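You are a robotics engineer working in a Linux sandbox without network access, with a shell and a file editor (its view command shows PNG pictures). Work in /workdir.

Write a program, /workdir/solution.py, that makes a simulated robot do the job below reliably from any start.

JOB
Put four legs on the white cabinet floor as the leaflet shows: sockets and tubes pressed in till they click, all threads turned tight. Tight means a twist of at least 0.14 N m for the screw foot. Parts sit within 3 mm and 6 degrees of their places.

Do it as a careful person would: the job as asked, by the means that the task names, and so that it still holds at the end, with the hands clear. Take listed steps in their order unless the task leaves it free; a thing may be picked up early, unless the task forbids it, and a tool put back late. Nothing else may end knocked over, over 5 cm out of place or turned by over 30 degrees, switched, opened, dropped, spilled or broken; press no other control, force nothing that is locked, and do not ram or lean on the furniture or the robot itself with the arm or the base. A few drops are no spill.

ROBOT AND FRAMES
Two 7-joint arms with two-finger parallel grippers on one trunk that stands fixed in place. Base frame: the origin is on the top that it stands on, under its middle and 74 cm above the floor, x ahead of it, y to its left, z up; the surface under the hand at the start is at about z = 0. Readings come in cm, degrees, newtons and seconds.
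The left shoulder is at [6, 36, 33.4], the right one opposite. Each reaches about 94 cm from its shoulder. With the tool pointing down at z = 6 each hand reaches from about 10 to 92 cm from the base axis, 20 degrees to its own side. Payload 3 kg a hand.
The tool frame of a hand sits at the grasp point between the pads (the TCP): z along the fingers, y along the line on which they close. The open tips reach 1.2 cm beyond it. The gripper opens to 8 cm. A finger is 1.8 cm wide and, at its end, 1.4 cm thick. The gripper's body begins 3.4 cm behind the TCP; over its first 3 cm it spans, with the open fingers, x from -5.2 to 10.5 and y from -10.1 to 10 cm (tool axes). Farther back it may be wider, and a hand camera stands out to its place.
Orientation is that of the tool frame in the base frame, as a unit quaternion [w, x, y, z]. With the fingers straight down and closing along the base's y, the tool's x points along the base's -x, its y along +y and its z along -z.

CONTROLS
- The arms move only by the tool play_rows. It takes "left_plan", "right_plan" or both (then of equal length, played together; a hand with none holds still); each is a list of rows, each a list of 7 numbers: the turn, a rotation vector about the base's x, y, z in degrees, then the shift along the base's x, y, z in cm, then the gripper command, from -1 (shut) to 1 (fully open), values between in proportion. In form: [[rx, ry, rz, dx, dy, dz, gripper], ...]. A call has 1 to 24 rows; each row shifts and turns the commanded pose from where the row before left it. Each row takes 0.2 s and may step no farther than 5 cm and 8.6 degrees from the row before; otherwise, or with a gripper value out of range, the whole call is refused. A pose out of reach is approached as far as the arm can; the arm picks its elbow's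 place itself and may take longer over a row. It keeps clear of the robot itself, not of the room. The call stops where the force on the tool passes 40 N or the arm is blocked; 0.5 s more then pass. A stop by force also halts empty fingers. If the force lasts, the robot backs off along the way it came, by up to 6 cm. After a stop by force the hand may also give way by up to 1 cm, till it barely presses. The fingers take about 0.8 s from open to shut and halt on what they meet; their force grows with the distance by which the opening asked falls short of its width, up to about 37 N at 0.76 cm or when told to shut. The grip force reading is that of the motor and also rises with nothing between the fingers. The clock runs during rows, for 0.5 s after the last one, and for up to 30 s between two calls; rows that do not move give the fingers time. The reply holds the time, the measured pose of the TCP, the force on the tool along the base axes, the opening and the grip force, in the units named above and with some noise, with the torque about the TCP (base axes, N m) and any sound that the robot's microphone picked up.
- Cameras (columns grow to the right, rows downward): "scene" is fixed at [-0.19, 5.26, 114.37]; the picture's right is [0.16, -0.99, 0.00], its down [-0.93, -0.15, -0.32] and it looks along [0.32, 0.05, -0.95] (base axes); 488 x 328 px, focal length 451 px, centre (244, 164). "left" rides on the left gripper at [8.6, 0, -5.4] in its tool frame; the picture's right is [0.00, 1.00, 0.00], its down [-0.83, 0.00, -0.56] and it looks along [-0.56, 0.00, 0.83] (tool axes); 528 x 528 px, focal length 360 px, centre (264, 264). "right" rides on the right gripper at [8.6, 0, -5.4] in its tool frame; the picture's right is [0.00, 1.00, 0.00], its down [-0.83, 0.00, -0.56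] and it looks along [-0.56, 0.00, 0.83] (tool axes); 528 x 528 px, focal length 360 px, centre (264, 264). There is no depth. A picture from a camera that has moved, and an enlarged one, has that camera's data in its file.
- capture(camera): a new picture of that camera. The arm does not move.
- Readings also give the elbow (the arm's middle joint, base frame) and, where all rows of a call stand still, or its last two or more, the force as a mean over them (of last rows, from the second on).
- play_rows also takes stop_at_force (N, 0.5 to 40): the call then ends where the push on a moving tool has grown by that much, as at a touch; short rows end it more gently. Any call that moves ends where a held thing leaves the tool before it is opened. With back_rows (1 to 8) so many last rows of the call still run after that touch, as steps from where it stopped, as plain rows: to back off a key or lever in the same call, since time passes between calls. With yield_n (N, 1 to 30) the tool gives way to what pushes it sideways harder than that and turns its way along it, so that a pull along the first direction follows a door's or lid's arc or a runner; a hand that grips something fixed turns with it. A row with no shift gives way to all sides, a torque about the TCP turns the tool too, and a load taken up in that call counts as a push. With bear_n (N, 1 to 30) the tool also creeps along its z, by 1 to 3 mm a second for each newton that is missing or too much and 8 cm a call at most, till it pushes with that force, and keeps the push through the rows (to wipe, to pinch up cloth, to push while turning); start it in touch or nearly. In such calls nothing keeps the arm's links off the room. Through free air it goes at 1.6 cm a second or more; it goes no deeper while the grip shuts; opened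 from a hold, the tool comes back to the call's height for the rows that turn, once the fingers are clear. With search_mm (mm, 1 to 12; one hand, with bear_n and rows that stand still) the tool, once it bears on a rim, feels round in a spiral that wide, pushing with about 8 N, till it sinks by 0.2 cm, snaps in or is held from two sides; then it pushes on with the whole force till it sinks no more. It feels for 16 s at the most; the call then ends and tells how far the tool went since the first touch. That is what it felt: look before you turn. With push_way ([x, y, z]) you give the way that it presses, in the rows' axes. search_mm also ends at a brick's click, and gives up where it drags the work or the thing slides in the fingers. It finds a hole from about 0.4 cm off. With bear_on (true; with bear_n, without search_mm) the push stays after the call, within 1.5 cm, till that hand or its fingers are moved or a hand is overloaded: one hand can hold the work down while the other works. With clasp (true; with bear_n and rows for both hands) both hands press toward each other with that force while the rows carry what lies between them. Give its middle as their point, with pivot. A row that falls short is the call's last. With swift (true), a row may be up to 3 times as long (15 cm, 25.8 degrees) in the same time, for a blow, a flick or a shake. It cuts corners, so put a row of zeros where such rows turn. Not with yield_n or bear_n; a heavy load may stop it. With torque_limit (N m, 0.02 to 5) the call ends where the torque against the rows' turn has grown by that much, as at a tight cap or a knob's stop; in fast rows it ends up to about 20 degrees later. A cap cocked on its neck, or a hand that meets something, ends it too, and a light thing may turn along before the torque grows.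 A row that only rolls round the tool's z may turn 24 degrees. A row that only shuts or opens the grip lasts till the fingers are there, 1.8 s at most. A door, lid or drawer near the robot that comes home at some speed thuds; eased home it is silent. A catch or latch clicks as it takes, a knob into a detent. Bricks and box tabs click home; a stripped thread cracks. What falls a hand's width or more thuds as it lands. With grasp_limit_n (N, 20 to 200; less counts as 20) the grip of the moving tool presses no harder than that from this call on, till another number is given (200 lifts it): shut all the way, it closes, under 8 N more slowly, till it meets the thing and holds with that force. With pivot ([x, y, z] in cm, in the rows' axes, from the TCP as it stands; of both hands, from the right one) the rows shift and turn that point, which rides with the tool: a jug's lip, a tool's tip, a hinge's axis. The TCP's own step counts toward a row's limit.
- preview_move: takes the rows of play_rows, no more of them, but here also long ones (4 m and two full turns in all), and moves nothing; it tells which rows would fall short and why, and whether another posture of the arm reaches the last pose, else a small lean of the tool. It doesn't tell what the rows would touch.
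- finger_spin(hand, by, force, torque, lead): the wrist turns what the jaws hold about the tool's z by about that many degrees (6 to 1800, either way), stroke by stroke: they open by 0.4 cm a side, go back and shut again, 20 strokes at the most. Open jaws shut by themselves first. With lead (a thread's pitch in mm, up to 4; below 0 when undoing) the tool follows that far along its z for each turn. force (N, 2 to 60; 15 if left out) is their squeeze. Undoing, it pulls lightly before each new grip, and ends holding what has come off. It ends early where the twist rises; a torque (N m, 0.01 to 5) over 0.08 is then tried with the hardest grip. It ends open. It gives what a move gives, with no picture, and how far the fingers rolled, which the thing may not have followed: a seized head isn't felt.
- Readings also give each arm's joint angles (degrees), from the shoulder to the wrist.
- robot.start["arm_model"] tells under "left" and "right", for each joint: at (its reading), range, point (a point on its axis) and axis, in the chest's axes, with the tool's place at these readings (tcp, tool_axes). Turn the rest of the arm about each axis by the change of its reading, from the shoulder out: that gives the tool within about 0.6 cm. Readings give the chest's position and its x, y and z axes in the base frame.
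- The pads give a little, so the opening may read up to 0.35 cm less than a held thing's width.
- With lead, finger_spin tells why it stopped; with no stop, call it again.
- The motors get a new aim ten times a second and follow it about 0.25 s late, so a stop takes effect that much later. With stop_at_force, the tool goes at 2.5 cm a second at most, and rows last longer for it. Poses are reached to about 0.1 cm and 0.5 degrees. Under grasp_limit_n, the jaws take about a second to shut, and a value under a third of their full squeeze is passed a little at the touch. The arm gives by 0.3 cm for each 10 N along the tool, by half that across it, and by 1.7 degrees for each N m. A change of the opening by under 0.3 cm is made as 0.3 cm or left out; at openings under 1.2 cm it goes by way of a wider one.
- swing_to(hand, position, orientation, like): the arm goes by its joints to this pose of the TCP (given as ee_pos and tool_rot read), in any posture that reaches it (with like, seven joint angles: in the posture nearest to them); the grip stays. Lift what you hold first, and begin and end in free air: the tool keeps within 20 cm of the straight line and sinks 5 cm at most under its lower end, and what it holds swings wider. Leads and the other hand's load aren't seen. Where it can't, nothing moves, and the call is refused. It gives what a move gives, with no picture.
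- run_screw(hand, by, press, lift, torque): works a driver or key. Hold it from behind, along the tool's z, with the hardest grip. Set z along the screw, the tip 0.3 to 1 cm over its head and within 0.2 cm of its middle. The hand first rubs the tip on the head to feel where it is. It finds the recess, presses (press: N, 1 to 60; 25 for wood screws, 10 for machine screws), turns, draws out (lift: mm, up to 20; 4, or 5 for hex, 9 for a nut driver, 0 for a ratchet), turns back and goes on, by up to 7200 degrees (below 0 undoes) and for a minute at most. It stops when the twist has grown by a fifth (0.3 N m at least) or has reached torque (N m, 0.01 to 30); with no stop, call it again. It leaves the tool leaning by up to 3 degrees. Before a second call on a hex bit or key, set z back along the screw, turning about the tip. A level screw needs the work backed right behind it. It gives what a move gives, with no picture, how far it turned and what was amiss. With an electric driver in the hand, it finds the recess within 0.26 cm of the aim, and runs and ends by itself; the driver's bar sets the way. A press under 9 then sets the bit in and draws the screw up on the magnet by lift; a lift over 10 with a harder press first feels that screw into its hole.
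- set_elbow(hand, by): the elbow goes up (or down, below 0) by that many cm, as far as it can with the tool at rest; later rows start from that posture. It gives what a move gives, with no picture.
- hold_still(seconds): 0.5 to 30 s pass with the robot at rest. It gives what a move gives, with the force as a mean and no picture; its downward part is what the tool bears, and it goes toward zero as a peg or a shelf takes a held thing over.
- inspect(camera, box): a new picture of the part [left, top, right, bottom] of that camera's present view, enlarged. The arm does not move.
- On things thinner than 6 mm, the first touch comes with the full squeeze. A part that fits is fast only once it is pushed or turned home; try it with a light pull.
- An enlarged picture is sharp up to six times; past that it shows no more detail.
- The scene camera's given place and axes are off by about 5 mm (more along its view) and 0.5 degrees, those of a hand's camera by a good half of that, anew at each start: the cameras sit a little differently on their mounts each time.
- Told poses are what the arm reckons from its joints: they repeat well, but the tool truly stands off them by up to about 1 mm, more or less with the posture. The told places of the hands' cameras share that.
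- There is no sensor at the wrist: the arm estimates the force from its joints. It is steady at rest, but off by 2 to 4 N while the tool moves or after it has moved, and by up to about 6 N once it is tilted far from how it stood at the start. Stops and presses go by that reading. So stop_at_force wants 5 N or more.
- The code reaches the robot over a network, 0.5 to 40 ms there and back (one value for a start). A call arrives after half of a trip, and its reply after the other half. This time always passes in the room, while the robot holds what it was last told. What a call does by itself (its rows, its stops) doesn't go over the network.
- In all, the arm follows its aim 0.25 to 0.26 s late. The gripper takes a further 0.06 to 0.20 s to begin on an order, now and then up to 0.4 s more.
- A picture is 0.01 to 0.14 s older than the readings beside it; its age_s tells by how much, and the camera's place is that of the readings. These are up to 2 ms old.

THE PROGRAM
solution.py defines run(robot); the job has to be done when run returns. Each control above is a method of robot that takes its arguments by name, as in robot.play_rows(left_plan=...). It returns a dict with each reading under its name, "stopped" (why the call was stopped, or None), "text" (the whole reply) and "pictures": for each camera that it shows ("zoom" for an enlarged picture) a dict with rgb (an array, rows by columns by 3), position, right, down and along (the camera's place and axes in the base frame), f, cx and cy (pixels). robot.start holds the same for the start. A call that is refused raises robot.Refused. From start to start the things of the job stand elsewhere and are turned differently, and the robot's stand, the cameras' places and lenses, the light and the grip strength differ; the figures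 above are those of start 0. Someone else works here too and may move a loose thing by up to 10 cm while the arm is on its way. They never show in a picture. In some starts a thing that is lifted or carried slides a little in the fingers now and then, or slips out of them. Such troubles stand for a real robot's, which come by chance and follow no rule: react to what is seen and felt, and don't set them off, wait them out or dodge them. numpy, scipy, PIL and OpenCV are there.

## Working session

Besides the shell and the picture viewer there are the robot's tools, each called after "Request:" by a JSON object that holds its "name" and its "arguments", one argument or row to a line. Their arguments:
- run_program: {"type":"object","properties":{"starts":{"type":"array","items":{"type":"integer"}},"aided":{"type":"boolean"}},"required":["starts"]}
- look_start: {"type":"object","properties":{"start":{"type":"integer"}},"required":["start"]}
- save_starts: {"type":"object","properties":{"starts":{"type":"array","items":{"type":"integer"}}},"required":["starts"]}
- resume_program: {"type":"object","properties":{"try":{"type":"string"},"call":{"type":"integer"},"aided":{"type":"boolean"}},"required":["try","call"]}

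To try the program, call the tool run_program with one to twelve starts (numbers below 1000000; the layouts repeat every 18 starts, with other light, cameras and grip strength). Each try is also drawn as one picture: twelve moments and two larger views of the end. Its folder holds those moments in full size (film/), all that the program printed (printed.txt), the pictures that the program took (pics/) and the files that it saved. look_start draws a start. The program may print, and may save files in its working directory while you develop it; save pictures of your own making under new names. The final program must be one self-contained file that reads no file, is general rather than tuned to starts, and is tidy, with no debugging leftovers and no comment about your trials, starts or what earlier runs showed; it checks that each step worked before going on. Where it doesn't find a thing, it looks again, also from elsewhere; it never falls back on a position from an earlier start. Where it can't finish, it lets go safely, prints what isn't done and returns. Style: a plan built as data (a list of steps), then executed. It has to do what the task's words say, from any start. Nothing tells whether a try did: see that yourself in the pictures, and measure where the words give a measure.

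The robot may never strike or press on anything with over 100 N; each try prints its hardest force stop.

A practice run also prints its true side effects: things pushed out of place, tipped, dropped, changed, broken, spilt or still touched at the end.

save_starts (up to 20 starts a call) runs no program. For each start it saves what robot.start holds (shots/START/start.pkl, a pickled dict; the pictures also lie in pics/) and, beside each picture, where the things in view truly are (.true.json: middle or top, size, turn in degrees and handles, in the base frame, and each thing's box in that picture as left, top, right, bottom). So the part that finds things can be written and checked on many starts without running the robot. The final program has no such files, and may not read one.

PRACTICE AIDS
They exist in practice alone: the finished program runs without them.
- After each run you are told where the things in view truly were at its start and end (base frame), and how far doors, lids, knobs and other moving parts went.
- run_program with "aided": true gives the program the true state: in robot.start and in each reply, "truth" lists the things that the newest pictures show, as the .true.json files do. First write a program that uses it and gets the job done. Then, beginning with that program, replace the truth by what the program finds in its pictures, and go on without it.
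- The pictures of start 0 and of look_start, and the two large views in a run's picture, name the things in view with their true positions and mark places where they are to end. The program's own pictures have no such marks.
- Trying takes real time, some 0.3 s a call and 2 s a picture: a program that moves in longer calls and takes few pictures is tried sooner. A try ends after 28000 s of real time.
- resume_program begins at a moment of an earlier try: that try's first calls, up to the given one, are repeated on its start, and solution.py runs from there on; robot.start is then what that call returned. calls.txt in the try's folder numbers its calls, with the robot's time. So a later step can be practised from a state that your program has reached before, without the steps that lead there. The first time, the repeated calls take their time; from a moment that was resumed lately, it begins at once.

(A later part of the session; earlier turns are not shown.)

```bash
cd /workdir; cat src/e_sight.py src/f_parts.py
```

```text
# --------------------------------------------------------------------------------------------
# Pictures
# --------------------------------------------------------------------------------------------

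LEVELS = 4096       # what is worked out from a picture is kept in whole numbers, to save memory


class View:
    """A picture from a hand's camera, with what of the robot stood before it."""

    def __init__(self, picture, arm, other):
        axes = np.array([picture[name] for name in ('right', 'down', 'along')], float).T
        self.arm, self.tool = arm, arm.tool
        self.told = pose(picture['position'], Rotation.from_matrix(axes).as_matrix())
        self.focal, self.centre = picture['f'], np.array([picture['cx'], picture['cy']]) - 0.5
        self.rgb = np.asarray(picture['rgb'], np.uint8)
        self.fingers = [solid.moved(arm.tool) for solid in finger_solids(arm.opening)]
        own = [values[Chain.LIMB] for values in arm.bulk(arm.joints)]
        self.links = [np.concatenate(pair) for pair in zip(own, other.bulk(other.joints))]
        self.bases = arm.base + other.base + CAMERA_POST
        self.colours = self.rating = self.filling = self.telling = None

    @property
    def pose(self):
        return self.told @ self.arm.camera_error

    @property
    def eye(self):
        return self.pose[:3, 3]

    def project(self, points):
        camera = self.pose
        local = (points - camera[:3, 3]) @ camera[:3, :3]
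        return self.centre + self.focal * local[..., :2] / np.maximum(local[..., 2:], 0.5)

    def rays(self, pixels):
        aside, ahead = (pixels - self.centre) / self.focal, np.ones_like(pixels[..., :1])
        return np.concatenate([aside, ahead], -1) @ self.pose[:3, :3].T

    def spots(self, height, step):
        """Where the rays through every so many pixels meet a level plane."""
        rows, columns = (np.arange((step - 1) / 2, size, step) for size in self.rgb.shape[:2])
        rays = self.rays(np.stack(np.meshgrid(columns, rows), -1))
        return self.eye + rays * (height - self.eye[2]) / np.minimum(rays[..., 2:], -1e-3)

    def shows(self, point, border=0):
        """Whether a point lies in the picture, with nothing of the robot before it."""
        pixel = self.project(point)
        return (np.all((pixel > border) & (pixel < self.rgb.shape[1::-1] - np.array(border)))
                and not self.blocked(point[None])[0])

    def blocked(self, points, solids=()):
        """Whether the robot or one of some solids stands before each point."""
        centres, radii = self.links
        along = unit(points - self.eye) @ (centres - self.eye).T
        in_line = np.sum((centres - self.eye) ** 2, 1) - along ** 2 < radii ** 2
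        nearer = (along > 0) & (along < length(points - self.eye)[:, None])
        return ((in_line & nearer).any(1)
                | hidden(points, self.eye, [*self.fingers, *self.bases, *solids]))

    def rate_pixels(self, floor, bench=TABLE, leaflet=()):
        """Rate each pixel: 1 on a part, -1 on what parts lie on, 0 where there is no telling.

        The parts are grey or black. Bench, board and holders are warm or green, though less
        so where sunlight bleaches them. On the white floor, a part is what is dark.
        """
        colours = cv2.GaussianBlur(self.rgb / np.float32(self.arm.white), (0, 0), 0.7)
        smooth = cv2.GaussianBlur(colours, (0, 0), 0.8)
        light = smooth.mean(2)
        red, green, blue = np.log(smooth + 0.045).transpose(2, 0, 1)
        warmth = red - blue + np.maximum(green - (red + blue) / 2, 0)
        rating = ((np.interp(light, [0.2, 0.55, 0.85, 1.1], [0.2, 0.11, 0, -0.04]) - warmth)
                  / np.interp(light, [0.2, 0.85], [0.1, 0.05]))
        level = (self.spots(FLOOR_HEIGHT, 1) - floor[:3, 3]) @ floor[:3, :2]
        on_floor = (np.abs(level) < FLOOR.half[:2]).all(2)
        rating[on_floor] = (0.68 - light[on_floor]) / 0.18
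        spots = self.spots(0, 4)
        points = spots.reshape(-1, 3)
        unclear = (bench.distance(points) > 0.01) | self.blocked(points, leaflet)
        unclear = cv2.dilate(unclear.reshape(spots.shape[:2]).astype(np.float32), np.ones((3, 3)))
        telling = 1 - cv2.resize(unclear, rating.shape[::-1])
        rating = np.clip(rating, -1, 1).astype(np.float32) * telling
        # Light from the ground tints a part's hollows, so dark gaps in a part count as filled.
        gap = np.ones((int(1.5 * self.focal / self.eye[2]) * 2 + 1,) * 2)
        closed = cv2.morphologyEx(cv2.medianBlur(rating, 3), cv2.MORPH_CLOSE, gap)
        filling = np.where((light < 0.33) & (red - green < 0.12), closed * telling, rating)
        self.colours, self.rating, self.filling, self.telling = (
            np.round(LEVELS * np.minimum(image, 7)).astype(np.int16)
            for image in (colours, rating, filling, telling))

    def blue_at(self, pixels):
        """How bright some pixels are in blue, on a log scale, and whether they tell anything."""
        return np.log(sample(self.colours, pixels)[..., 2] + 0.05), sample(self.telling, pixels)


def hidden(points, eye, solids):
    """Whether one of some solids stands between each point and an eye."""
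    result = np.zeros(len(points), bool)
    if len(points):
        middle = points.mean(0)
        way, offsets = eye - middle, np.array([solid.pose[:3, 3] for solid in solids]) - middle
        aside = offsets - np.clip(offsets @ way / (way @ way), 0, 1)[:, None] * way
        gaps = length(aside) - length([solid.half for solid in solids])
        for index in np.flatnonzero(gaps < length(points - middle).max()):
            result |= solids[index].blocks(points, eye)
    return result


def sample(image, pixels):
    """The values of an image between its pixels; outside it they are 0."""
    flat = pixels.reshape(-1, 2).astype(np.float32)
    grid = np.resize(flat, (len(flat) // 1024 + 1, 1024, 2))
    values = cv2.remap(image, grid, None, cv2.INTER_LINEAR).astype(np.float32)
    values /= LEVELS if image.dtype == np.int16 else 1
    channels = image.shape[2:]
    return values.reshape(-1, *channels)[:len(flat)].reshape(pixels.shape[:-1] + channels)


def level_grid(xs, ys, height, spacing):
    return np.stack(np.meshgrid(np.arange(*xs, spacing), np.arange(*ys, spacing), [height],
                                indexing='ij'), -1)[:, :, 0]


# --------------------------------------------------------------------------------------------
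# Finding the floor, and how the cameras sit on the hands
# --------------------------------------------------------------------------------------------

def find_floor(view):
    """The floor's pose from the pattern of dark holes in a white face, or None."""
    grid = level_grid(*view.eye[:2, None] + [-40, 40], FLOOR_HEIGHT, 0.2)
    flat = sample(view.rgb, view.project(grid))[..., 2]
    around = cv2.morphologyEx(flat, cv2.MORPH_CLOSE, np.ones((9, 9)))
    dark = (flat < 0.6 * around) & (around > 0.5 * np.percentile(flat, 90))
    _, _, stats, middles = cv2.connectedComponentsWithStats(dark.astype(np.uint8))
    round_enough = (stats[:, 2:4].max(1) <= 7) & (stats[:, 4] >= 7)
    spots = grid[0, 0] + 0.2 * np.pad(middles[round_enough, ::-1], ((0, 0), (0, 1)))
    best, most = None, 5
    for first, second in zip(*np.nonzero(np.abs(cdist(spots, spots) - 23) < 0.7)):
        across = spots[second] - spots[first]
        rotation = frame_from(np.cross(across, UP), across)
        for hole in HOLES[HOLES[:, 1] < 0] if rotation[0, 0] > 0 else ():
            floor = pose(spots[first] - rotation @ hole, rotation)
            count = np.sum(cdist(place_points(floor, HOLES), spots).min(1) < 0.6)
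            if count > most:
                best, most = floor, count
    return best


def find_holes(view, floor, reach):
    """Those holes that a view shows plainly near where they are expected, and their pixels."""
    patch = level_grid(*[(-0.7 - reach, 0.71 + reach)] * 2, 0, 0.05)
    holes, pixels = [], []
    for hole in HOLES:
        grid = place_points(floor, hole + patch)
        flat = sample(view.rgb, view.project(grid))[..., 2]
        white = np.percentile(flat, 65) + 1
        darkness = np.clip((0.8 - flat / white) / 0.3, 0, 1)
        _, labels, stats, _ = cv2.connectedComponentsWithStats((darkness > 0).astype(np.uint8))
        for label, (left, top, width, height, area) in enumerate(stats):
            inside = 0 < left < len(flat) - width and 0 < top < len(flat) - height
            size = area * 0.05 ** 2 / (np.pi * HOLE_RADIUS ** 2)
            if label and inside and 0.7 < size < 1.9 and abs(width - height) < 4 and white > 60:
                weights = darkness * (labels == label)
                holes.append(hole)
                pixels.append(view.project(np.tensordot(weights, grid, 2) / weights.sum()))
                break
    return np.reshape(holes, (-1, 3)), np.reshape(pixels, (-1, 2))


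def calibrate(views, floor):
    """Fit the floor's pose and the cameras' errors to the holes; give the pose and the misfit."""
    arms = list(dict.fromkeys(view.arm for view in views))
    doubt = np.tile([0.3] * 3 + [np.radians(0.35)] * 3, len(arms))

    def misfit(values):
        for arm, six in zip(arms, values[3:].reshape(-1, 6)):
            arm.camera_error = nudge(six)
        fitted = floor @ nudge(np.array([*values[:2], 0, 0, 0, values[2]]))
        return fitted, np.concatenate([(view.project(place_points(fitted, holes)) - pixels).ravel()
                                       for view, (holes, pixels) in zip(views, seen)])

    def weighed(values):
        return np.append(misfit(values)[1] / 0.6, values[3:] / doubt)

    for reach in (0.9, 0.4):
        seen = [find_holes(view, floor, reach) for view in views]
        floor, errors = misfit(least_squares(weighed, np.zeros(3 + len(doubt)), loss='soft_l1').x)
    return floor, errors


def white_of(views, floor):
    """The colour that the floor's face has in some views."""
    points = place_points(floor, level_grid((-12, 12.1), (-15, 15.1), 0, 3).reshape(-1, 3))
    colours = np.concatenate([sample(view.rgb, view.project(points))[~view.blocked(points)]
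                              for view in views])
    return np.median(colours[colours.min(1) > 0], axis=0)


# --------------------------------------------------------------------------------------------
# Finding the leaflet and the edges of the bench
# --------------------------------------------------------------------------------------------

def find_leaflet(views, floor):
    """The leaflet's solids, from where the border of its near side stands out brightest."""
    sheet = LEAFLET.solids[0]
    foot = np.array([(0, y, -1) for y in np.linspace(-0.9, 0.9, 10)])
    ends = np.array([(0, y, z) for y in (-1, 1) for z in np.linspace(-0.9, 0, 6)])
    border = place_points(sheet.pose, np.concatenate([foot, ends]) * sheet.half)
    outward = np.concatenate([np.tile(-X, (len(foot), 1)), ends * Y])
    best = floor @ pose((BOARD.high[0] + 16, 0, -FLOOR_HEIGHT))
    for step, counts in ((1.5, (5, 16, 8)), (0.4, (4, 4, 4))):
        x, y, yaw = combine(*[np.arange(-count, count + 1) * step for count in counts])
        tried = best @ pose(np.stack([x, y, 0 * x], 1), turn(UP, 2 * yaw))
        lines = place_points(tried[:, None], np.array([border - step * outward,
                                                       border + step * outward]))
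        score = 0
        for view in views:
            blue, telling = view.blue_at(view.project(lines))
            rise = np.clip(blue[:, 0] - blue[:, 1], -0.5, 1)
            score = score + np.sum(rise * (telling > 0.5).all(1), axis=1)
        best = tried[np.argmax(score)]
    return [solid.moved(best) for solid in LEAFLET.solids]


def find_bench(views, floor):
    """The bench top: it ends where, beyond the board, its warm colour first gives way.

    Shade blurs that change, so each edge is put at the sharpest rise in blue close by.
    """
    grid = level_grid((-80, 80), (-80, 80), -FLOOR_HEIGHT, 0.5)
    places, totals, spans = grid[:, 0, 0], 0, []
    for view in views:
        pixels = view.project(place_points(floor, grid))
        blue, telling = view.blue_at(pixels)
        totals = totals + np.dstack([sample(view.rating, pixels), blue * telling, telling])
    for axis in (0, 1):
        along = np.abs(places) < BOARD.half[1 - axis] + 8
        rating, blue, count = np.compress(along, totals, 1 - axis).sum(1 - axis).T
        broad, sharp = (np.convolve(values / (count + 10), np.repeat([1, 0, -1], [n, 1, n]), 'same')
                        for values, n in ((rating, 5), (rating / 2 + blue, 2)))
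        for way, board_end in ((-1, BOARD.low[axis]), (1, BOARD.high[axis])):
            rise = way * broad * (way * (places - board_end) > 3)
            rough = places[rise >= 0.6 * rise.max()][::way][0]
            spans.append(places[np.argmax(way * sharp * (np.abs(places - rough) < 5))])
    return box(spans[:2], spans[2:], (-50, -FLOOR_HEIGHT)).moved(floor)


# --------------------------------------------------------------------------------------------
# Finding the parts
# --------------------------------------------------------------------------------------------

VOXEL = 0.5
LOOSE_DOUBT = np.array([1.0, 1.0, 1.0, 0.25, 0.25, 0.25])   # cm and radians


def visible_edges(kind, eye):
    """Points on the edges that an eye can see, each with its edge's direction and its outside."""
    found = []
    for points, normals in kind.edges:
        facing = np.sum((eye - points) * normals, axis=2)
        for level, way in ((-1, 1), (0, -1))[:len(points)]:
            end_on = way * (eye[2] - points[level, 0, 2]) > 0
            seen = end_on | (facing[level] > 0) & (len(points) > 1)
            ring, out = points[level, seen], normals[level, seen]
            found.append((ring, np.cross(UP, out), out + way * UP))
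        grazed = facing[0] * np.roll(facing[0], -1) < 0
        for first in np.flatnonzero(grazed) if len(points) > 2 else ():
            pair = [first, (first + 1) % facing.shape[1]]
            shares = np.abs(facing[0, pair[::-1]]) / np.abs(facing[0, pair]).sum()
            line, out = shares @ points[1:-1, pair], shares @ normals[1:-1, pair]
            found.append((line, np.tile(UP, (len(line), 1)), out))
    points, along, outside = (np.concatenate(column) for column in zip(*found))
    seen = ~hidden(points, eye, kind.solids + kind.ribs)
    if kind.bore and eye[2] > (top := kind.mouths[0][1]):
        at_top = points + (eye - points) * (top - points[:, 2:]) / (eye[2] - points[:, 2:])
        seen |= length([points[:, :2], at_top[:, :2]]).max(0) < kind.bore + 0.01
    return points[seen], along[seen], outside[seen]


class Outline:
    """The edges of a part as one view should show them."""

    def __init__(self, part, view, occluders):
        self.view = view
        eye = (view.eye - part.middle) @ part.pose[:3, :3]
        points, along, outside = visible_edges(part.kind, eye)
        across = unit(np.cross(along, points - eye))
        across *= np.sign(np.sum(across * outside, 1, keepdims=True))
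        placed = place_points(part.pose, points)
        pixels = view.project(placed)
        seen = (np.all((pixels > 3) & (pixels < np.array(view.rgb.shape[1::-1]) - 4), axis=1)
                & ~view.blocked(placed, occluders))
        self.points, self.across = points[seen], across[seen]
        self.lengths = EDGE_SPACING * length(np.cross(along, unit(points - eye)))[seen]
        beyond = eye + 2 * (self.points + 0.15 * self.across - eye)
        self.outer = ~hidden(beyond, eye, part.kind.solids)
        self.scale = view.focal / length(eye)       # pixels to a cm

    def match(self, where, reach):
        """Seek each edge across its direction.

        The answer holds the normal of the plane through the eye and the edge that was found,
        how plain that edge is, how far off it lies, and whether it parts a part from ground.
        """
        view, points = self.view, place_points(where, self.points)
        across = self.across @ where[:3, :3].T
        pixels = view.project(points)
        ways = unit(view.project(points + 0.05 * across) - pixels)
        pixel = max(1.0, self.scale / 25)
        count = int(np.ceil(2 * max(reach * self.scale / pixel, 1.5))) + 1
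        offsets = pixel / 2 * np.arange(-count - 3, count + 4)
        lines = pixels[:, None] + offsets[:, None] * ways[:, None]
        colours, rating = sample(view.colours, lines), sample(view.rating, lines)
        contrast = (length(colours[:, 4:-2] - colours[:, 2:-4])
                    / np.sqrt(colours[:, 3:-3].mean(2) + 0.03))
        parting = np.clip((rating[:, :-6] - rating[:, 6:]) / 2, 0, 1) * self.outer[:, None]
        strength = (np.minimum(contrast, 0.3) + 0.3 * contrast) * (0.3 + parting) + 0.08 * parting
        offsets = offsets[3:-3]
        peaks = (strength[:, 1:-1] >= strength[:, :-2]) & (strength[:, 1:-1] > strength[:, 2:])
        liked = peaks * strength[:, 1:-1] * np.exp(-(offsets[1:-1] / offsets[-1]) ** 2)
        best, rows = np.argmax(liked, axis=1) + 1, np.arange(len(points))
        before, top, after = (strength[rows, best + step] for step in (-1, 0, 1))
        lean = np.clip((after - before) / (2 * top - before - after + 1e-6), -1, 1)
        found = offsets[best] + pixel / 4 * lean
        edge = pixels + found[:, None] * ways
        planes = unit(np.cross(view.rays(edge), view.rays(edge + ways[:, ::-1] * [1, -1])))
        plain = np.clip(top / 0.1 - 0.15, 0, 1) * peaks[rows, best - 1]
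        return planes, plain * np.where(self.outer, 1, 0.5), found / self.scale, parting[rows, best]


def fit(part, views, occluders, doubt=LOOSE_DOUBT, axes=np.eye(3), reaches=(0.8, 0.4, 0.2),
        by_colour=1.0):
    """The pose that lays a part's edges on those in the views, and how well it does (0 to 1).

    The doubt tells how far the present pose may be off, along and about the given axes. A round
    part keeps its turn about its own axis. The colour of the ground counts by the given share.
    """
    fitted, change = Part(part.kind, part.pose), np.zeros(6)
    occluders = [solid for solid in occluders if solid.distance(part.middle) < 14]
    for reach in reaches:
        outlines = [Outline(fitted, view, occluders) for view in views]
        outlines = [outline for outline in outlines if len(outline.points) > 10]
        if not outlines:
            return part.pose, 0.0
        for _ in range(3):
            spin = np.append(np.zeros(3), 1000 * part.kind.round * fitted.pose[:3, 2] @ axes)
            rows, gaps = [np.diag(1 / doubt), [spin]], [change / doubt, [0]]
            for outline in outlines:
                planes, plain, off, _ = outline.match(fitted.pose, reach)
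                points = place_points(fitted.pose, outline.points)
                noise = np.hypot(1 / outline.scale, 0.04)
                weights = np.sqrt(plain / 4 / (1 + (off / max(noise, reach / 3)) ** 2)) / noise
                levers = np.cross(points - fitted.middle, planes)
                rows.append(weights[:, None] * np.concatenate([planes @ axes, levers @ axes], 1))
                gaps.append(weights * np.sum(planes * (points - outline.view.eye), 1))
            step = -np.linalg.lstsq(np.concatenate(rows), np.concatenate(gaps))[0]
            change += step
            turned = Rotation.from_rotvec(axes @ step[3:]).as_matrix() @ fitted.pose[:3, :3]
            fitted.pose = pose(fitted.middle + axes @ step[:3], turned)
    return fitted.pose, agreement(fitted.pose, outlines, by_colour)


def agreement(where, outlines, by_colour):
    """The share of a part's outer edge that the views bear out, with a bonus for inner edges."""
    support = total = 0
    for outline in outlines:
        _, plain, off, parting = outline.match(where, 0.2)
        pixels = outline.view.project(place_points(where, outline.points - 0.3 * outline.across))
        telling, inside = (sample(image, pixels) * by_colour
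                           for image in (outline.view.telling, outline.view.filling))
        found = plain * np.exp(-(off / np.hypot(1.3 / outline.scale, 0.08)) ** 2)
        unclear = outline.outer * (by_colour - telling)
        weights = outline.scale * outline.lengths * (1 - 0.7 * unclear)
        outer = found * (1 - 0.6 * telling * (1 - parting)) + np.minimum(inside, 0) / 2
        support += weights @ np.where(outline.outer, outer, found - 0.06)
        total += weights @ outline.outer
    return support / (total + 30)


def unrest(part, furniture):
    """How far a part is from lying on something: afloat, or sunk into the bench or the board."""
    bulk = np.concatenate([solid.rims(1.0) for solid in part.kind.solids[:2]])
    afloat = clearance([TABLE, *furniture], place_points(part.pose, part.kind.points)).min()
    sunk = -clearance([TABLE, *furniture[:2]], place_points(part.pose, bulk)).min()
    return max(afloat, sunk)


def grounded(part):
    """A part's pose, put right down on the bench or the board if it all but lies there.

    On the board the holders may bear it up a little, as they do with an upright part.
    """
    lowest = place_points(part.pose, part.kind.points)[:, 2].min()
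    for level, doubt in ((0, 0.7), (BOARD_HEIGHT, 0.25 if tilt_of(part.pose) > 10 else 0)):
        if abs(lowest - level) < doubt:
            return shifted(part.pose, (level - lowest) * UP)
    return part.pose


def resting_rotations(kind, tilt):
    """The ways in which a part may be turned while it lies at some tilt, flat or propped up."""
    yaws = turn(UP, np.arange(0.0, 360, 15))
    if tilt % 180 == 0:
        return yaws[:1 if kind.round else 12] @ turn(X, tilt)
    spins = [0.0] if kind.round or tilt > 45 else [0.0, 60.0, 120.0]
    return (yaws[:, None] @ turn(X, tilt) @ turn(UP, spins)).reshape(-1, 3, 3)


def footprint(kind, rotation):
    """Voxels that a part fills, as many beside it that it leaves free, and its middle's height."""
    solids = [solid.moved(pose(rotation=rotation)) for solid in kind.solids]
    lowest = (kind.points @ rotation[2]).min()
    steps = np.array(list(itertools.product(range(-11, 12), range(-11, 12), range(1, 17))))
    gaps = clearance(solids, steps * VOXEL + lowest * UP, reach=2).reshape(23, 23, 16)
    nearest, level = gaps.min(2).ravel(), gaps.argmin(2).ravel()
    columns = steps.reshape(-1, 16, 3)[np.arange(len(level)), level]
    filled = steps[np.abs(gaps.ravel() + 0.1) < 0.22]
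    free = columns[np.abs(nearest - 0.75) < 0.25]
    return [rows[np.linspace(0, len(rows) - 1, 48).astype(int)] for rows in (filled, free)], -lowest


@functools.cache
def footprints(kind):
    """For each way of resting: its tilt, rotation, voxels, and the height of the part's middle."""
    rows = [(tilt, rotation, *footprint(kind, rotation))
            for tilt in kind.rests for rotation in resting_rotations(kind, tilt)]
    return [np.array(column) for column in zip(*rows)]


def carve(views, grid):
    """How surely each voxel is filled (-1 to 1): what two views look past is empty.

    Where many views tell, the most doubtful one is left out, for glare may mislead it.
    """
    lowest = np.ones((3,) + grid.shape[:-1], np.float32)
    count = np.zeros(grid.shape[:-1], np.float32)
    for view in views:
        pixels = view.project(grid)
        telling = sample(view.telling, pixels)
        rating = sample(view.filling, pixels) + 1 - telling
        lowest = np.minimum(lowest, [rating, *np.maximum(rating, lowest[:2])])
        count += telling
    surely = np.select([count > 4.5, count > 2.5], [lowest[1:].mean(0), lowest[:2].mean(0)],
                       lowest[0])
    return np.minimum(surely, np.clip(count - 0.9, -0.3, 1))


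def guesses(views, xs, ys):
    """Rough poses of parts that would fill what the views leave uncarved, the likeliest first."""
    rim = np.array([-11, 11]) * VOXEL
    plan = level_grid(xs + rim, ys + rim, 0, VOXEL).astype(np.float32)
    grid = plan[:, :, None] + (np.arange(24)[:, None] * VOXEL * UP).astype(np.float32)
    filled = np.concatenate([carve(views, slab) for slab in np.array_split(grid, 16)])
    solid_enough = cv2.blur(filled, (3, 3))[..., 2:14].max(2) > 0.3
    seeds = np.argwhere(solid_enough[11:-11, 11:-11]) + 11
    levels = np.round(np.array([0, BOARD_HEIGHT, FLOOR_HEIGHT]) / VOXEL).astype(int)
    seeds = np.array([(*seed, level) for seed in seeds for level in levels], int).reshape(-1, 3)
    strides = np.array(filled.strides) // filled.itemsize
    places, starts, found = grid[tuple(seeds.T)], (seeds @ strides)[:, None, None], []
    for kind in KINDS if len(seeds) else ():
        tilts, rotations, voxels, heights = footprints(kind)
        scores = np.array([filled.ravel()[starts + shape @ strides].mean(2) @ [0.6, -0.4]
                           for shape in voxels])
        while (best := scores.max()) > 0.35:
            near = length((places - places[np.argmax(scores.max(0))])[:, :2]) < 3
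            for tilt in np.repeat(kind.rests, 2):
                running = scores * np.outer(tilts == tilt, near)
                shape, seed = np.unravel_index(np.argmax(running), scores.shape)
                if tilts[shape] == tilt and near[seed] and scores[shape, seed] > best - 0.35:
                    where = pose(places[seed] + heights[shape] * UP, rotations[shape])
                    found.append(Part(kind, where, quality=scores[shape, seed]))
                scores[np.ix_((tilts == tilt) & alike(kind, rotations, rotations[shape]), near)] = 0
            scores[:, near] = 0
    return unbeaten(found, by=0.35, within=3.5)


def unbeaten(parts, by, within):
    """Those of some rival guesses that have no far better one close by."""
    return [part for part in parts if not any(
        other.quality > part.quality + by and length(other.middle - part.middle) < within
        for other in parts)]


def alike(kind, rotations, other, within=33):
    """Whether a part looks much the same when turned in these ways as in another."""
    long_side = angle_between(rotations[..., 0], other[:, 0])
    return ((angle_between(rotations[..., 2], other[:, 2]) < within)
            & (kind.round | (np.minimum(long_side, 180 - long_side) < within)))


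def overlap(part, other):
    """Whether two parts claim the same room, other than by standing one in the other."""
    apart = np.abs(part.middle - other.middle)
    if apart.max() > 10 or other.fitted and apart[:2].max() < 0.7 and apart[2] > 3:
        return False
    return any(clearance(two.solids(), place_points(one.pose, one.kind.points * 0.6)).min() < 0
               for one, two in ((part, other), (other, part)))


def find_parts(views, xs, ys, furniture, known=(), expected=()):
    """The parts that the views show within a rectangle, apart from some that are known."""
    occluders = furniture + [solid for part in known for solid in part.solids()]

    def refine(part, **options):
        showing = sorted((view for view in views if view.shows(part.middle)),
                         key=lambda view: length(view.eye - part.middle))
        part.pose, quality = fit(part, showing[:4], occluders, **options)
        part.quality = quality - 0.3 * max(0, unrest(part, occluders) - 0.3)

    rough = guesses(views, xs, ys) + [Part(part.kind, part.pose) for part in expected]
    rough = [part for part in rough if all(length(part.middle - one.middle) >= 2 for one in known)]
    for part in rough:
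        refine(part, reaches=(0.8,))
    rough = unbeaten(rough, by=0.3, within=3)
    for part in rough:
        refine(part, reaches=(0.5, 0.25))
    found = []
    for part in sorted(rough, key=lambda part: -part.quality):
        if part.quality > 0.25 and not any(overlap(part, other) for other in [*found, *known]):
            found.append(part)
    return found
```

```bash
cd /workdir; cat src/g_grasps.py src/h_looking.py
```

```text
# --------------------------------------------------------------------------------------------
# Choosing how to take a part and how to put it down
# --------------------------------------------------------------------------------------------

STAND_OFF = 7.0     # the hand comes and goes along its fingers from this far
LIFT = 7.0
SHOVE = 7.0
LET_GO = 1.6        # how much wider than a part the fingers open to let it go
LEAST_ROOM, AMPLE_ROOM = 0.15, 0.8
SPINS = np.arange(0.0, 360, 15)


@dataclass
class Grasp:
    """One way for an arm to take a part."""
    arm: Arm
    part: Part
    tool: np.ndarray        # the tool's pose in the part's frame as the fingers shut
    hold: np.ndarray        # the part's pose in the tool frame once they have shut
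    width: float
    opening: float
    posture: np.ndarray     # the joints at the stand-off
    cost: float
    fitting: bool           # the part can go straight to its place; else it is laid down anew
    stroke: np.ndarray = None   # if the fingers are shut, the shift by which they shove the part


def backed_off(tools, distance):
    return shifted(tools, -distance * tools[..., :3, 2])


def hand_room(solids, tools, openings):
    """Room round the fingers at each tool pose; the palm is to keep further off than they."""
    room, openings = np.full(len(tools), AMPLE_ROOM), np.broadcast_to(openings, len(tools))
    if len(tools):
        room = clearance(solids, place_points(tools, finger_points(openings)), reach=2).min(-1)
    free = room > 0
    if free.any():
        palm = clearance(solids, place_points(tools[free], PALM), reach=3).min(-1)
        room[free] = np.minimum(room[free], palm / 1.5 - 0.2)
    return room


def slant_cost(directions):
    return (angle_between(directions, -UP) / 55) ** 2


def approach_cost(solids, tools, openings):
    """A cost for coming in to each tool pose at a slant or through a tight gap."""
    openings, room = np.broadcast_to(openings, len(tools)), np.full(len(tools), AMPLE_ROOM)
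    for back, spare in ((0, 0), (1.2, 0), (2.6, 0), (4.5, 0), (STAND_OFF, 0.7)):
        free = room > LEAST_ROOM
        gaps = hand_room(solids, backed_off(tools[free], back), openings[free])
        room[free] = np.minimum(room[free], gaps - spare)
    cost = 6 * (AMPLE_ROOM - room) ** 2 + slant_cost(tools[:, :3, 2])
    return np.where(room > LEAST_ROOM, cost, np.inf)


def repeat_cost(space, tools):
    """A cost for tool poses that have been tried in vain before."""
    return sum(3 * (np.linalg.norm((tools - miss)[:, :3] * [4, 0, 4, 1], axis=(1, 2)) < 2.5)
               for miss in space.misses)


@functools.cache
def grips_on(kind):
    """Tool poses in a part's frame that put the pads on either side of its axis, or on its ends.

    With each come the hold that it gives, its width and cost, and a number that it shares
    with the grips that give the same hold. Where there is no room to reach well past the axis,
    the ends of the pads will do.
    """
    found = []
    for (width, x, z, cost), (short, extra), pitch in itertools.product(
            kind.grips, ((0, 0), (0.5, 1.5), (0.9, 5)), np.arange(-165.0, 181, 15)):
        if short and not 40 < abs(pitch) < 140:
            continue
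        rotations = tool_rotation(SPINS, pitch)
        tools = pose((x, 0, z) - (PAD_MIDDLE + short) * rotations[..., 2], rotations)
        first = len(found)
        for tool in tools[hand_room(kind.solids + kind.ribs, tools, width + 0.3) > 0.1]:
            hold = np.linalg.inv(tools[0] if kind.round else tool)
            found.append((tool, hold, width, cost + extra, first if kind.round else len(found)))
    for (width, z, radius), roll in itertools.product(kind.pinches, (90.0, -90.0)):
        rotations = tool_rotation(SPINS, 0.0, roll)
        tools = pose(z * UP - (PAD_MIDDLE + radius) * rotations[..., 2], rotations)
        for tool in tools[hand_room(kind.solids + kind.ribs, tools, width + 0.3) > 0.1]:
            found.append((tool, np.linalg.inv(tool), width, 3, len(found)))
    return [np.array(column) for column in zip(*found)]


def spun_level(part):
    """A round part's pose, turned about its own axis till its y lies level."""
    axis = part.pose[:3, 2]
    return pose(part.middle, frame_from(axis, X if abs(axis[2]) > 0.98 else UP)[:, [1, 2, 0]])


def homes(space, kind, leg):
    """The poses in which a part sits right in a leg."""
    return space.floor @ pose(leg + kind.seat * UP, turn(UP, SPINS if kind.round else [0.0, 180.0]))


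def open_spots(space, arm, part):
    """A few level spots with room round them, well in from the bench's edges, and their costs."""
    board = space.furniture[1]
    spots = level_grid((15, 80), (-70, 70), -3, 3).reshape(-1, 3)
    from_edge, inland = board.distance(spots), -space.bench.distance(spots - 20 * UP)
    spots[:, 2] = np.where(from_edge < 0, BOARD_HEIGHT, 0)
    others = [solid for solid in space.obstacles(but=part) if solid not in (TABLE, board)]
    room = clearance(others, spots + UP, reach=12)
    reach = length((spots - arm.chain.shoulder)[:, :2])
    costs = (np.abs(reach - 52) / 15 + (12 - room) / 4 + np.maximum(0, 8 - from_edge) / 8
             + length(spots - part.middle) / 80 + space.random.random(len(spots)) / 3)
    costs[(np.abs(from_edge) < 4.5) | (room < 5.5) | (inland < 10)] = np.inf
    chosen = []
    while len(chosen) < 3 and np.isfinite(costs.min()):
        chosen.append((spots[np.argmin(costs)], costs.min()))
        costs[length(spots - chosen[-1][0]) < 8] = np.inf
    return chosen


def resting_places(space, arm, part):
    """Poses for laying a part down in the open, and their costs.

    It is best laid as nearly upright as may be, with room for a hand beyond its top. Once it
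    lies in the open, laying it down no more upright than it was gains little.
    """
    kind, poses, costs = part.kind, [], []
    for (spot, cost), tilt in itertools.product(open_spots(space, arm, part), kind.rests):
        in_vain = 8 * part.layings * (tilt > tilt_of(part.pose) - 15)
        for yaw, way in itertools.product(SPINS[::2], (1, -1) if tilt % 180 else (1,)):
            rotation = turn(UP, yaw) @ turn(Y if kind.round else X, way * tilt)
            poses.append(pose(spot - (kind.points @ rotation[2]).min() * UP, rotation))
            costs.append(cost + tilt / 30 + in_vain)
    poses = np.reshape(poses, (-1, 4, 4))
    beyond = poses[:, :3, 3] + 14 * (poses[:, :3, 2] + UP)
    return poses, costs + (12 - clearance(space.obstacles(but=part), beyond, reach=12)) / 4


def plan_release(space, arm, part, hold, width, targets, costs=0.0):
    """The best way to bring a held part down onto one of some poses and to draw back from it.

    The answer is the cost, that pose, and the joints for waiting above it; or None.
    """
    tools = targets @ np.linalg.inv(hold)
    steep = tools[:, 2, 2] < 0.1
    costs = np.broadcast_to(costs, len(tools))[steep]
    targets, tools, solids = targets[steep], tools[steep], space.obstacles(but=part)
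    costs = costs + approach_cost(solids, tools, width + LET_GO)
    above = shifted(tools, (part.kind.entry + 3.5) * UP)
    free = np.isfinite(costs)
    free[free] = hand_room(solids, above[free], width) > 1
    found = space.best_posture(arm, above[free], costs[free],
                               [tools[free], backed_off(tools[free], STAND_OFF)])
    return found and (found[0], targets[free][found[1]], found[2][0])


def release_estimate(kind, holds, targets, costs):
    """For each hold, about what it costs to put the part down with the palm above the ground."""
    costs = np.broadcast_to(costs, len(targets))
    order = np.argsort(costs)
    order = order[np.unique(np.round(targets[order, 2, :3], 2) + 0.0, axis=0, return_index=True)[1]]
    tools = pose(rotation=targets[order, None, :3, :3]) @ np.linalg.inv(holds)
    ground = (targets[order, 2, :3] @ kind.points.T).min(1)
    heights = (tools[..., 2, :3] @ PALM[::2].T).min(-1) + tools[..., 2, 3] - ground[:, None]
    total = slant_cost(tools[..., :3, 2]) + costs[order, None]
    return total.min(0, where=(heights > 0.5) & (tools[..., 2, 2] < 0.1), initial=np.inf)


def plan_grasp(space, arm, part, targets, target_costs=0.0, skews=(0,), fitting=True):
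    """The best grasp by which an arm can take a part and bring it to one of some poses, or None.

    A skewed grasp meets a lying tube askew and lets the fingers turn it square as they shut.
    For fitting, the fingers have to be clear of the end that goes in.
    """
    if part.kind.round:
        part.pose = spun_level(part)
    grips, holds, widths, costs, rows = grips_on(part.kind)
    onward = release_estimate(part.kind, holds, targets, target_costs)
    usable = np.isfinite(onward) & (grips[:, :3, 2] @ part.pose[2, :3] < -0.2)
    if fitting:
        usable &= (widths == part.kind.grips[0][0]) & (costs < 5)
    which, skew, spare = combine(np.flatnonzero(usable), skews, [2.2, 1.0])
    tools, angle = part.pose @ grips[which], np.radians(np.abs(skew))
    tools[:, :3, :3] = turn(UP, skew) @ tools[:, :3, :3]
    openings = np.minimum((widths[which] + 1.8 * np.sin(angle)) / np.cos(angle) + spare, 8)
    total = (costs[which] + onward[which] + np.abs(skew) / 10
             + approach_cost(space.obstacles(), tools, openings) + repeat_cost(space, tools))
    free = np.isfinite(total)
    lifted = shifted(tools[free], LIFT / 2 * UP)
    room = hand_room(space.obstacles(but=part), lifted, widths[which[free]])
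    total[free] += np.where(room > 0.3, 0, np.inf)
    best, tried = None, 0
    while tried < (4 if best else 24) and np.isfinite(total).any():
        tried += 1
        free = np.argsort(total)[:min(120, np.isfinite(total).sum())]
        found = space.best_posture(arm, backed_off(tools[free], STAND_OFF), total[free],
                                   [tools[free], shifted(tools[free], LIFT * UP)])
        if not found:
            total[free] = np.inf
            continue
        index = free[found[1]]
        grip = which[index]
        total[rows[which] == rows[grip]] = np.inf
        release = plan_release(space, arm, part, holds[grip], widths[grip], targets, target_costs)
        cost = found[0] - onward[grip] + release[0] if release else np.inf
        if cost < (best.cost if best else np.inf):
            best = Grasp(arm, part, np.linalg.inv(part.pose) @ tools[index], holds[grip],
                         widths[grip], openings[index], found[2][0], cost, fitting)
    return best


def ways_into_the_open(space, part):
    """Level directions in which a part can slide to more room, their costs, and the ground's z."""
    points = place_points(part.pose, np.concatenate(
        [part.kind.points * [1, 1, share] for share in (1, 0.3, -0.3)]))
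    ground, ways = points[:, 2].min(), turn(UP, SPINS) @ X
    others = [solid for solid in space.obstacles(but=part) if solid.high[2] > ground + 0.5]
    strokes = ways * np.linspace(0, SHOVE, 8)[:, None, None]
    gaps = clearance(others, points + strokes[:, :, None]).min(2)
    ends = part.middle + strokes[[0, -1]]
    before, after = clearance(others, ends, reach=5) + clearance(others, ends + 10 * UP, reach=14)
    rolls_off = np.maximum(0, 5 + space.bench.distance(part.middle + 25 * ways - 20 * UP))
    good = (gaps.min(0) > np.minimum(gaps[0], 0) - 0.15) & (after > before)
    return ways[good], (14 - after / 2 + rolls_off / 2)[good], ground


def plan_shove(space, arm, part):
    """The best way for an arm to push a part into the open with its fingers shut, or None."""
    ways, costs, ground = ways_into_the_open(space, part)
    if not len(ways):
        return None
    which, aside, height, yaw, pitch = combine(
        np.argsort(costs)[:10], (-2.5, 0, 2.5), (1.7, 2.6, 3.4), SPINS[::2], (-20.0, 0, 25, 45, 60))
    ways, tips = ways[which], finger_points(0.0)[::2]
    tools = pose(part.middle * [1, 1, 0] + aside[:, None] * np.cross(UP, ways) - 9 * ways
                 + (ground + height)[:, None] * UP, tool_rotation(yaw, pitch))
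    for _ in range(6):
        gaps = clearance(part.solids(), place_points(tools, tips)).min(1)
        tools = shifted(tools, (gaps[:, None] - 0.4) * ways)
    meets = clearance(part.solids(), place_points(shifted(tools, 2 * ways), tips)).min(1) < -0.35
    tools, strokes = tools[meets], SHOVE * ways[meets]
    total = ((costs[which] + np.abs(aside) / 2)[meets]
             + approach_cost(space.obstacles(), tools, 0.0) + repeat_cost(space, tools))
    for share in (0.15, 0.35, 0.65, 1):
        free = np.isfinite(total)
        under_way = shifted(tools, share * strokes)[free]
        total[free] += approach_cost(space.obstacles(but=part), under_way, 0.0) / 4
    free = np.argsort(total)[:min(400, np.isfinite(total).sum())]
    tools, strokes, ends = tools[free], strokes[free], shifted(tools, strokes)[free]
    found = space.best_posture(arm, backed_off(tools, STAND_OFF), total[free],
                               [tools, ends, backed_off(ends, STAND_OFF)])
    return found and Grasp(arm, part, np.linalg.inv(part.pose) @ tools[found[1]], None, 0.0, 0.0,
                           found[2][0], found[0], False, strokes[found[1]])


# --------------------------------------------------------------------------------------------
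# Looking
# --------------------------------------------------------------------------------------------

# Eyes and what they look at, from the middle of the floor, for the left half of the bench.
SURVEY = np.array([[(18, 10, 47), (20, 12, -3)], [(16, 28, 47), (20, 44, -3)],
                   [(22, 38, 47), (28, 48, -3)], [(0, 26, 42), (2, 34, -3)],
                   [(-10, 28, 47), (-14, 44, -3)], [(-10, 10, 47), (-14, 12, -3)]], float)
# Eyes near the floor with the hand rolled this way and that: they tell how a camera sits.
SIGHTINGS = [((-4, 0, 26), (60, 90, 120)), ((-4, 0, 26), (240, 270, 300)),
             ((-12, 8, 24), (0, 30, 150, 180, 210, 330))]
LOOKOUTS = np.array([(36, 10, 50), (40, -8, 52), (32, 26, 52), (54, 10, 52), (28, 0, 56)], float)
ROUND_ABOUT = np.concatenate([np.zeros((1, 3)), np.eye(3), -np.eye(3)])
CLOSE_RANGE = 24.0
SIDES = (turn(UP, np.arange(0.0, 360, 30))[:, None] @ turn(Y, [-52.0, -70.0]) @ X).reshape(-1, 3)
# Doubts of a load's pose, along and about its axis, the jaws' line and the line across both.
HELD_DOUBT = np.array([0.1, 0.1, 0.1, 0.04, 0.02, 0.012])
SLID_DOUBT = np.array([0.4, 0.1, 0.4, 0.15, 0.08, 0.012])
STANDING_DOUBT = np.array([0.15, 0.15, 0.6, 0.04, 0.04, 0.04])
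BORNE_OUT = 0.3             # the least quality of a fit that is trusted


def take_view(space, arm):
    arm.call('hold_still', seconds=0.5)
    view = View(arm.robot.capture(camera=arm.name)['pictures'][arm.name], arm, space.other(arm))
    if arm.white is not None:
        view.rate_pixels(space.floor, space.bench, space.leaflet)
    return view


def view_from(space, arm, eye, target, **options):
    """A list with a view from about some place; it is empty if the arm cannot reach there."""
    eyes, costs = eye + 4 * ROUND_ABOUT, 1.5 * ROUND_ABOUT.any(1)
    return [take_view(space, arm)] if space.aim_camera(arm, eyes, target, costs, **options) else []


def sweep(space, arm, spread=0.0):
    """Views of the arm's half of the bench, each from up to some cm off its usual place."""
    views = []
    for eye, target in place_points(space.floor, SURVEY * [1, arm.chain.side, 1]):
        views += view_from(space, arm, eye + space.random.uniform(-spread, spread, 3), target)
    return views


def seek_floor(space, arm):
    for eye in LOOKOUTS:
        for view in view_from(space, arm, eye, eye * [1, 1, 0]):
            floor = find_floor(view)
            if floor is not None:
                return floor
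    raise Setback('the cabinet floor was not found')


def take_bearings(space):
    """Find the floor, the leaflet, the bench and the parts, and how the cameras sit."""
    left = space.arms[0]
    centres, radii = left.bulk(left.joints)
    space.screen = screen_at(max(left.chain.shoulder[1] + 20, (centres[:, 1] + radii).max() + 2))
    space.furniture = [box((12, 100), (-90, 90), (0, 28))]      # whatever may stand there
    for arm in space.arms:
        arm.move(shifted(arm.tool, max(0, 42 - arm.tool[2, 3]) * UP))
    space.floor = seek_floor(space, left)
    space.furniture = [box(xs, (-90, 90), (-9, top)).moved(space.floor)
                       for xs, top in (((-22, 70), 9), ((BOARD.high[0], 70), 25))]
    views, middle = [], space.floor[:3, 3]
    for arm in space.arms:
        views += sweep(space, arm)
        for eye, rolls in SIGHTINGS:
            eye = middle + np.multiply(eye, [1, arm.chain.side, 1])
            views += view_from(space, arm, eye, middle, rolls=np.array(rolls, float))
    space.floor, errors = calibrate(views, space.floor)
    if len(errors) < 60 or np.median(np.abs(errors)) > 1:
        raise Setback('the holes of the cabinet floor were not seen well enough')
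    for arm in space.arms:
        arm.white = white_of([view for view in views if view.arm is arm], space.floor)
    rate(views, space)
    space.leaflet = find_leaflet(views, space.floor)
    rate(views, space)
    space.bench = find_bench(views, space.floor)
    rate(views, space)
    space.screen = screen_at(space.bench.high[1] + 5.5)
    fixtures = [FLOOR, BOARD, *HOLDERS, *BRACKETS]
    space.furniture = [solid.moved(space.floor) for solid in fixtures] + space.leaflet
    if not take_stock(space, views):
        survey(space)


def rate(views, space):
    for view in views:
        view.rate_pixels(space.floor, space.bench, space.leaflet)


def note_parts(space, views):
    """Replace what is known of the loose parts by what some views of the bench show.

    The answer tells whether the whole kit is accounted for.
    """
    fitted = [part for part in space.parts if part.fitted]
    xs, ys, _ = np.transpose([space.bench.low, space.bench.high])
    space.parts = fitted + find_parts(views, xs, ys, space.furniture, fitted, space.loose())
    return all(sum(part.kind is kind for part in space.parts) >= len(LEGS) for kind in KINDS)


def take_stock(space, views):
    """Note the parts; if the kit does not add up, look closely at the least certain ones too."""
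    if note_parts(space, views):
        return True
    doubtful = sorted((part for part in space.loose() if part.quality < 2 * BORNE_OUT),
                      key=lambda part: part.quality)
    for part in doubtful[:2]:
        with contextlib.suppress(Setback):
            views = views + look_closely(space, space.arm_by(part.middle), part)
    return bool(doubtful) and note_parts(space, views)


def survey(space):
    """Look over the whole bench anew, and again from elsewhere while a part is missing."""
    for spread in (3, 7, 9):
        arms = sorted(space.arms, key=lambda arm: -np.abs(arm.joints - PARKED).max())
        if take_stock(space, [view for arm in arms for view in sweep(space, arm, spread)]):
            break


def look_closely(space, arm, part):
    """Two views of a part from different sides."""
    lines = part.middle + SIDES[:, None] * np.linspace(4, CLOSE_RANGE, 11)[:, None]
    costs = 3 * (3 - clearance(space.obstacles(but=part), lines, reach=3).min(1))
    views = []
    for _ in range(2):
        if not space.aim_camera(arm, lines[:, -1], part.middle, costs):
            raise Setback(f'the {part.kind.name} lies where it cannot be looked at')
        views.append(take_view(space, arm))
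        costs = costs + np.maximum(0, 45 - angle_between(SIDES, views[-1].eye - part.middle)) / 4
    return views


def is_gone(space, part, view):
    """Whether a view shows bare ground where a part is thought to lie."""
    core = place_points(part.pose, part.kind.points / 2)
    filling = sample(view.filling, view.project(core)) * ~view.blocked(core, space.things(but=part))
    return filling.mean() < -0.5


def recognise(space, part, views):
    """Correct what is known of a part and its neighbours by close views.

    The answer tells whether the part lies much as was thought.
    """
    near = [one for one in space.loose() if length(one.middle - part.middle) < 17]
    for one in near:
        if is_gone(space, one, views[-1]):
            raise Setback(f'a {one.kind.name} no longer lies where it was seen')
    others = [one for one in space.parts if one is not part]
    found = find_parts(views, *part.middle[:2, None] + [-3, 3], space.furniture, others, [part])
    seen = next((one for one in found if length(one.middle - part.middle) < 4), None)
    if not seen or BORNE_OUT > fit(seen, views[-1:], space.things(but=part), reaches=(0.4, 0.2),
                                   by_colour=0.5)[1]:
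        raise Setback(f'the {part.kind.name} was not recognised from close by')
    same = (seen.kind is part.kind and length(seen.middle - part.middle) < 0.7
            and alike(part.kind, seen.pose[:3, :3], part.pose[:3, :3], within=12))
    if not same:
        part.kind, part.pose = seen.kind, seen.pose
    for one in near:
        where, quality = fit(one, views, space.things(but=one), reaches=(0.5, 0.3, 0.2))
        if one is part or quality > BORNE_OUT + 0.15:
            one.pose, one.quality = where, quality
            one.pose = grounded(one)
    return same


def slid_poses(kind, where, axes):
    """Poses that a load may have slid or rolled to between the pads."""
    spins = [0.0] if kind.round else [0.0, 25, -25, 50, -50]
    slides, pivots = (0, -0.9, 0.9), (0.0, -14, 14)
    for along, across, pivot, spin in itertools.product(slides, slides, pivots, spins):
        yield pose(where[:3, 3] + axes @ [along, 0, across],
                   turn(axes[:, 1], pivot) @ where[:3, :3] @ turn(UP, spin))


def look_at_load(space, arm):
    """Correct the hold by a picture, for a part may have slid or turned between the pads.

    The answer tells by how much the part's ends stand off where they were thought to be.
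    """
    view, part, occluders = take_view(space, arm), arm.load, space.things()
    arm.check_load()
    axes = arm.tool[:3, :3] @ frame_from(arm.gripped[:3, 2] * [1, 0, 1] + 1e-3 * X, Y)

    def best_fits(starts, doubt, reaches):
        fits = [fit(Part(part.kind, start), [view], occluders, doubt, axes, reaches, by_colour=0)
                for start in starts]
        return sorted(fits, key=lambda found: -found[1])

    starts = shifted(arm.tool @ arm.gripped, 0.18 * ROUND_ABOUT @ axes.T)
    where, quality = best_fits(starts, HELD_DOUBT, (0.25, 0.2))[0]
    slid = False
    if quality < 0.9:
        rough = best_fits(slid_poses(part.kind, where, axes), SLID_DOUBT, (0.7,))
        rival = best_fits([start for start, _ in rough[:8]], SLID_DOUBT, (0.4, 0.2))[0]
        if slid := rival[1] > quality + 0.15:
            where, quality = rival
    if quality < BORNE_OUT:
        raise Setback(f'the {part.kind.name} was not recognised in the fingers')
    # The jaws centre what they hold, and short of a slide the grasp tells as much as the picture.
    shift, rotation = difference(arm.gripped, np.linalg.inv(arm.tool) @ where)
    share = 1 if slid else 0.6
    turned = Rotation.from_rotvec(share * rotation, degrees=True).as_matrix() @ arm.gripped[:3, :3]
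    hold = pose(arm.gripped[:3, 3] + share * shift * [1, 0, 1], turned)
    moved = length(place_points(hold - arm.hold, part.kind.points)).max()
    part.pose, arm.hold, arm.gripped = arm.tool @ hold, hold, hold if slid else arm.gripped
    return moved
```

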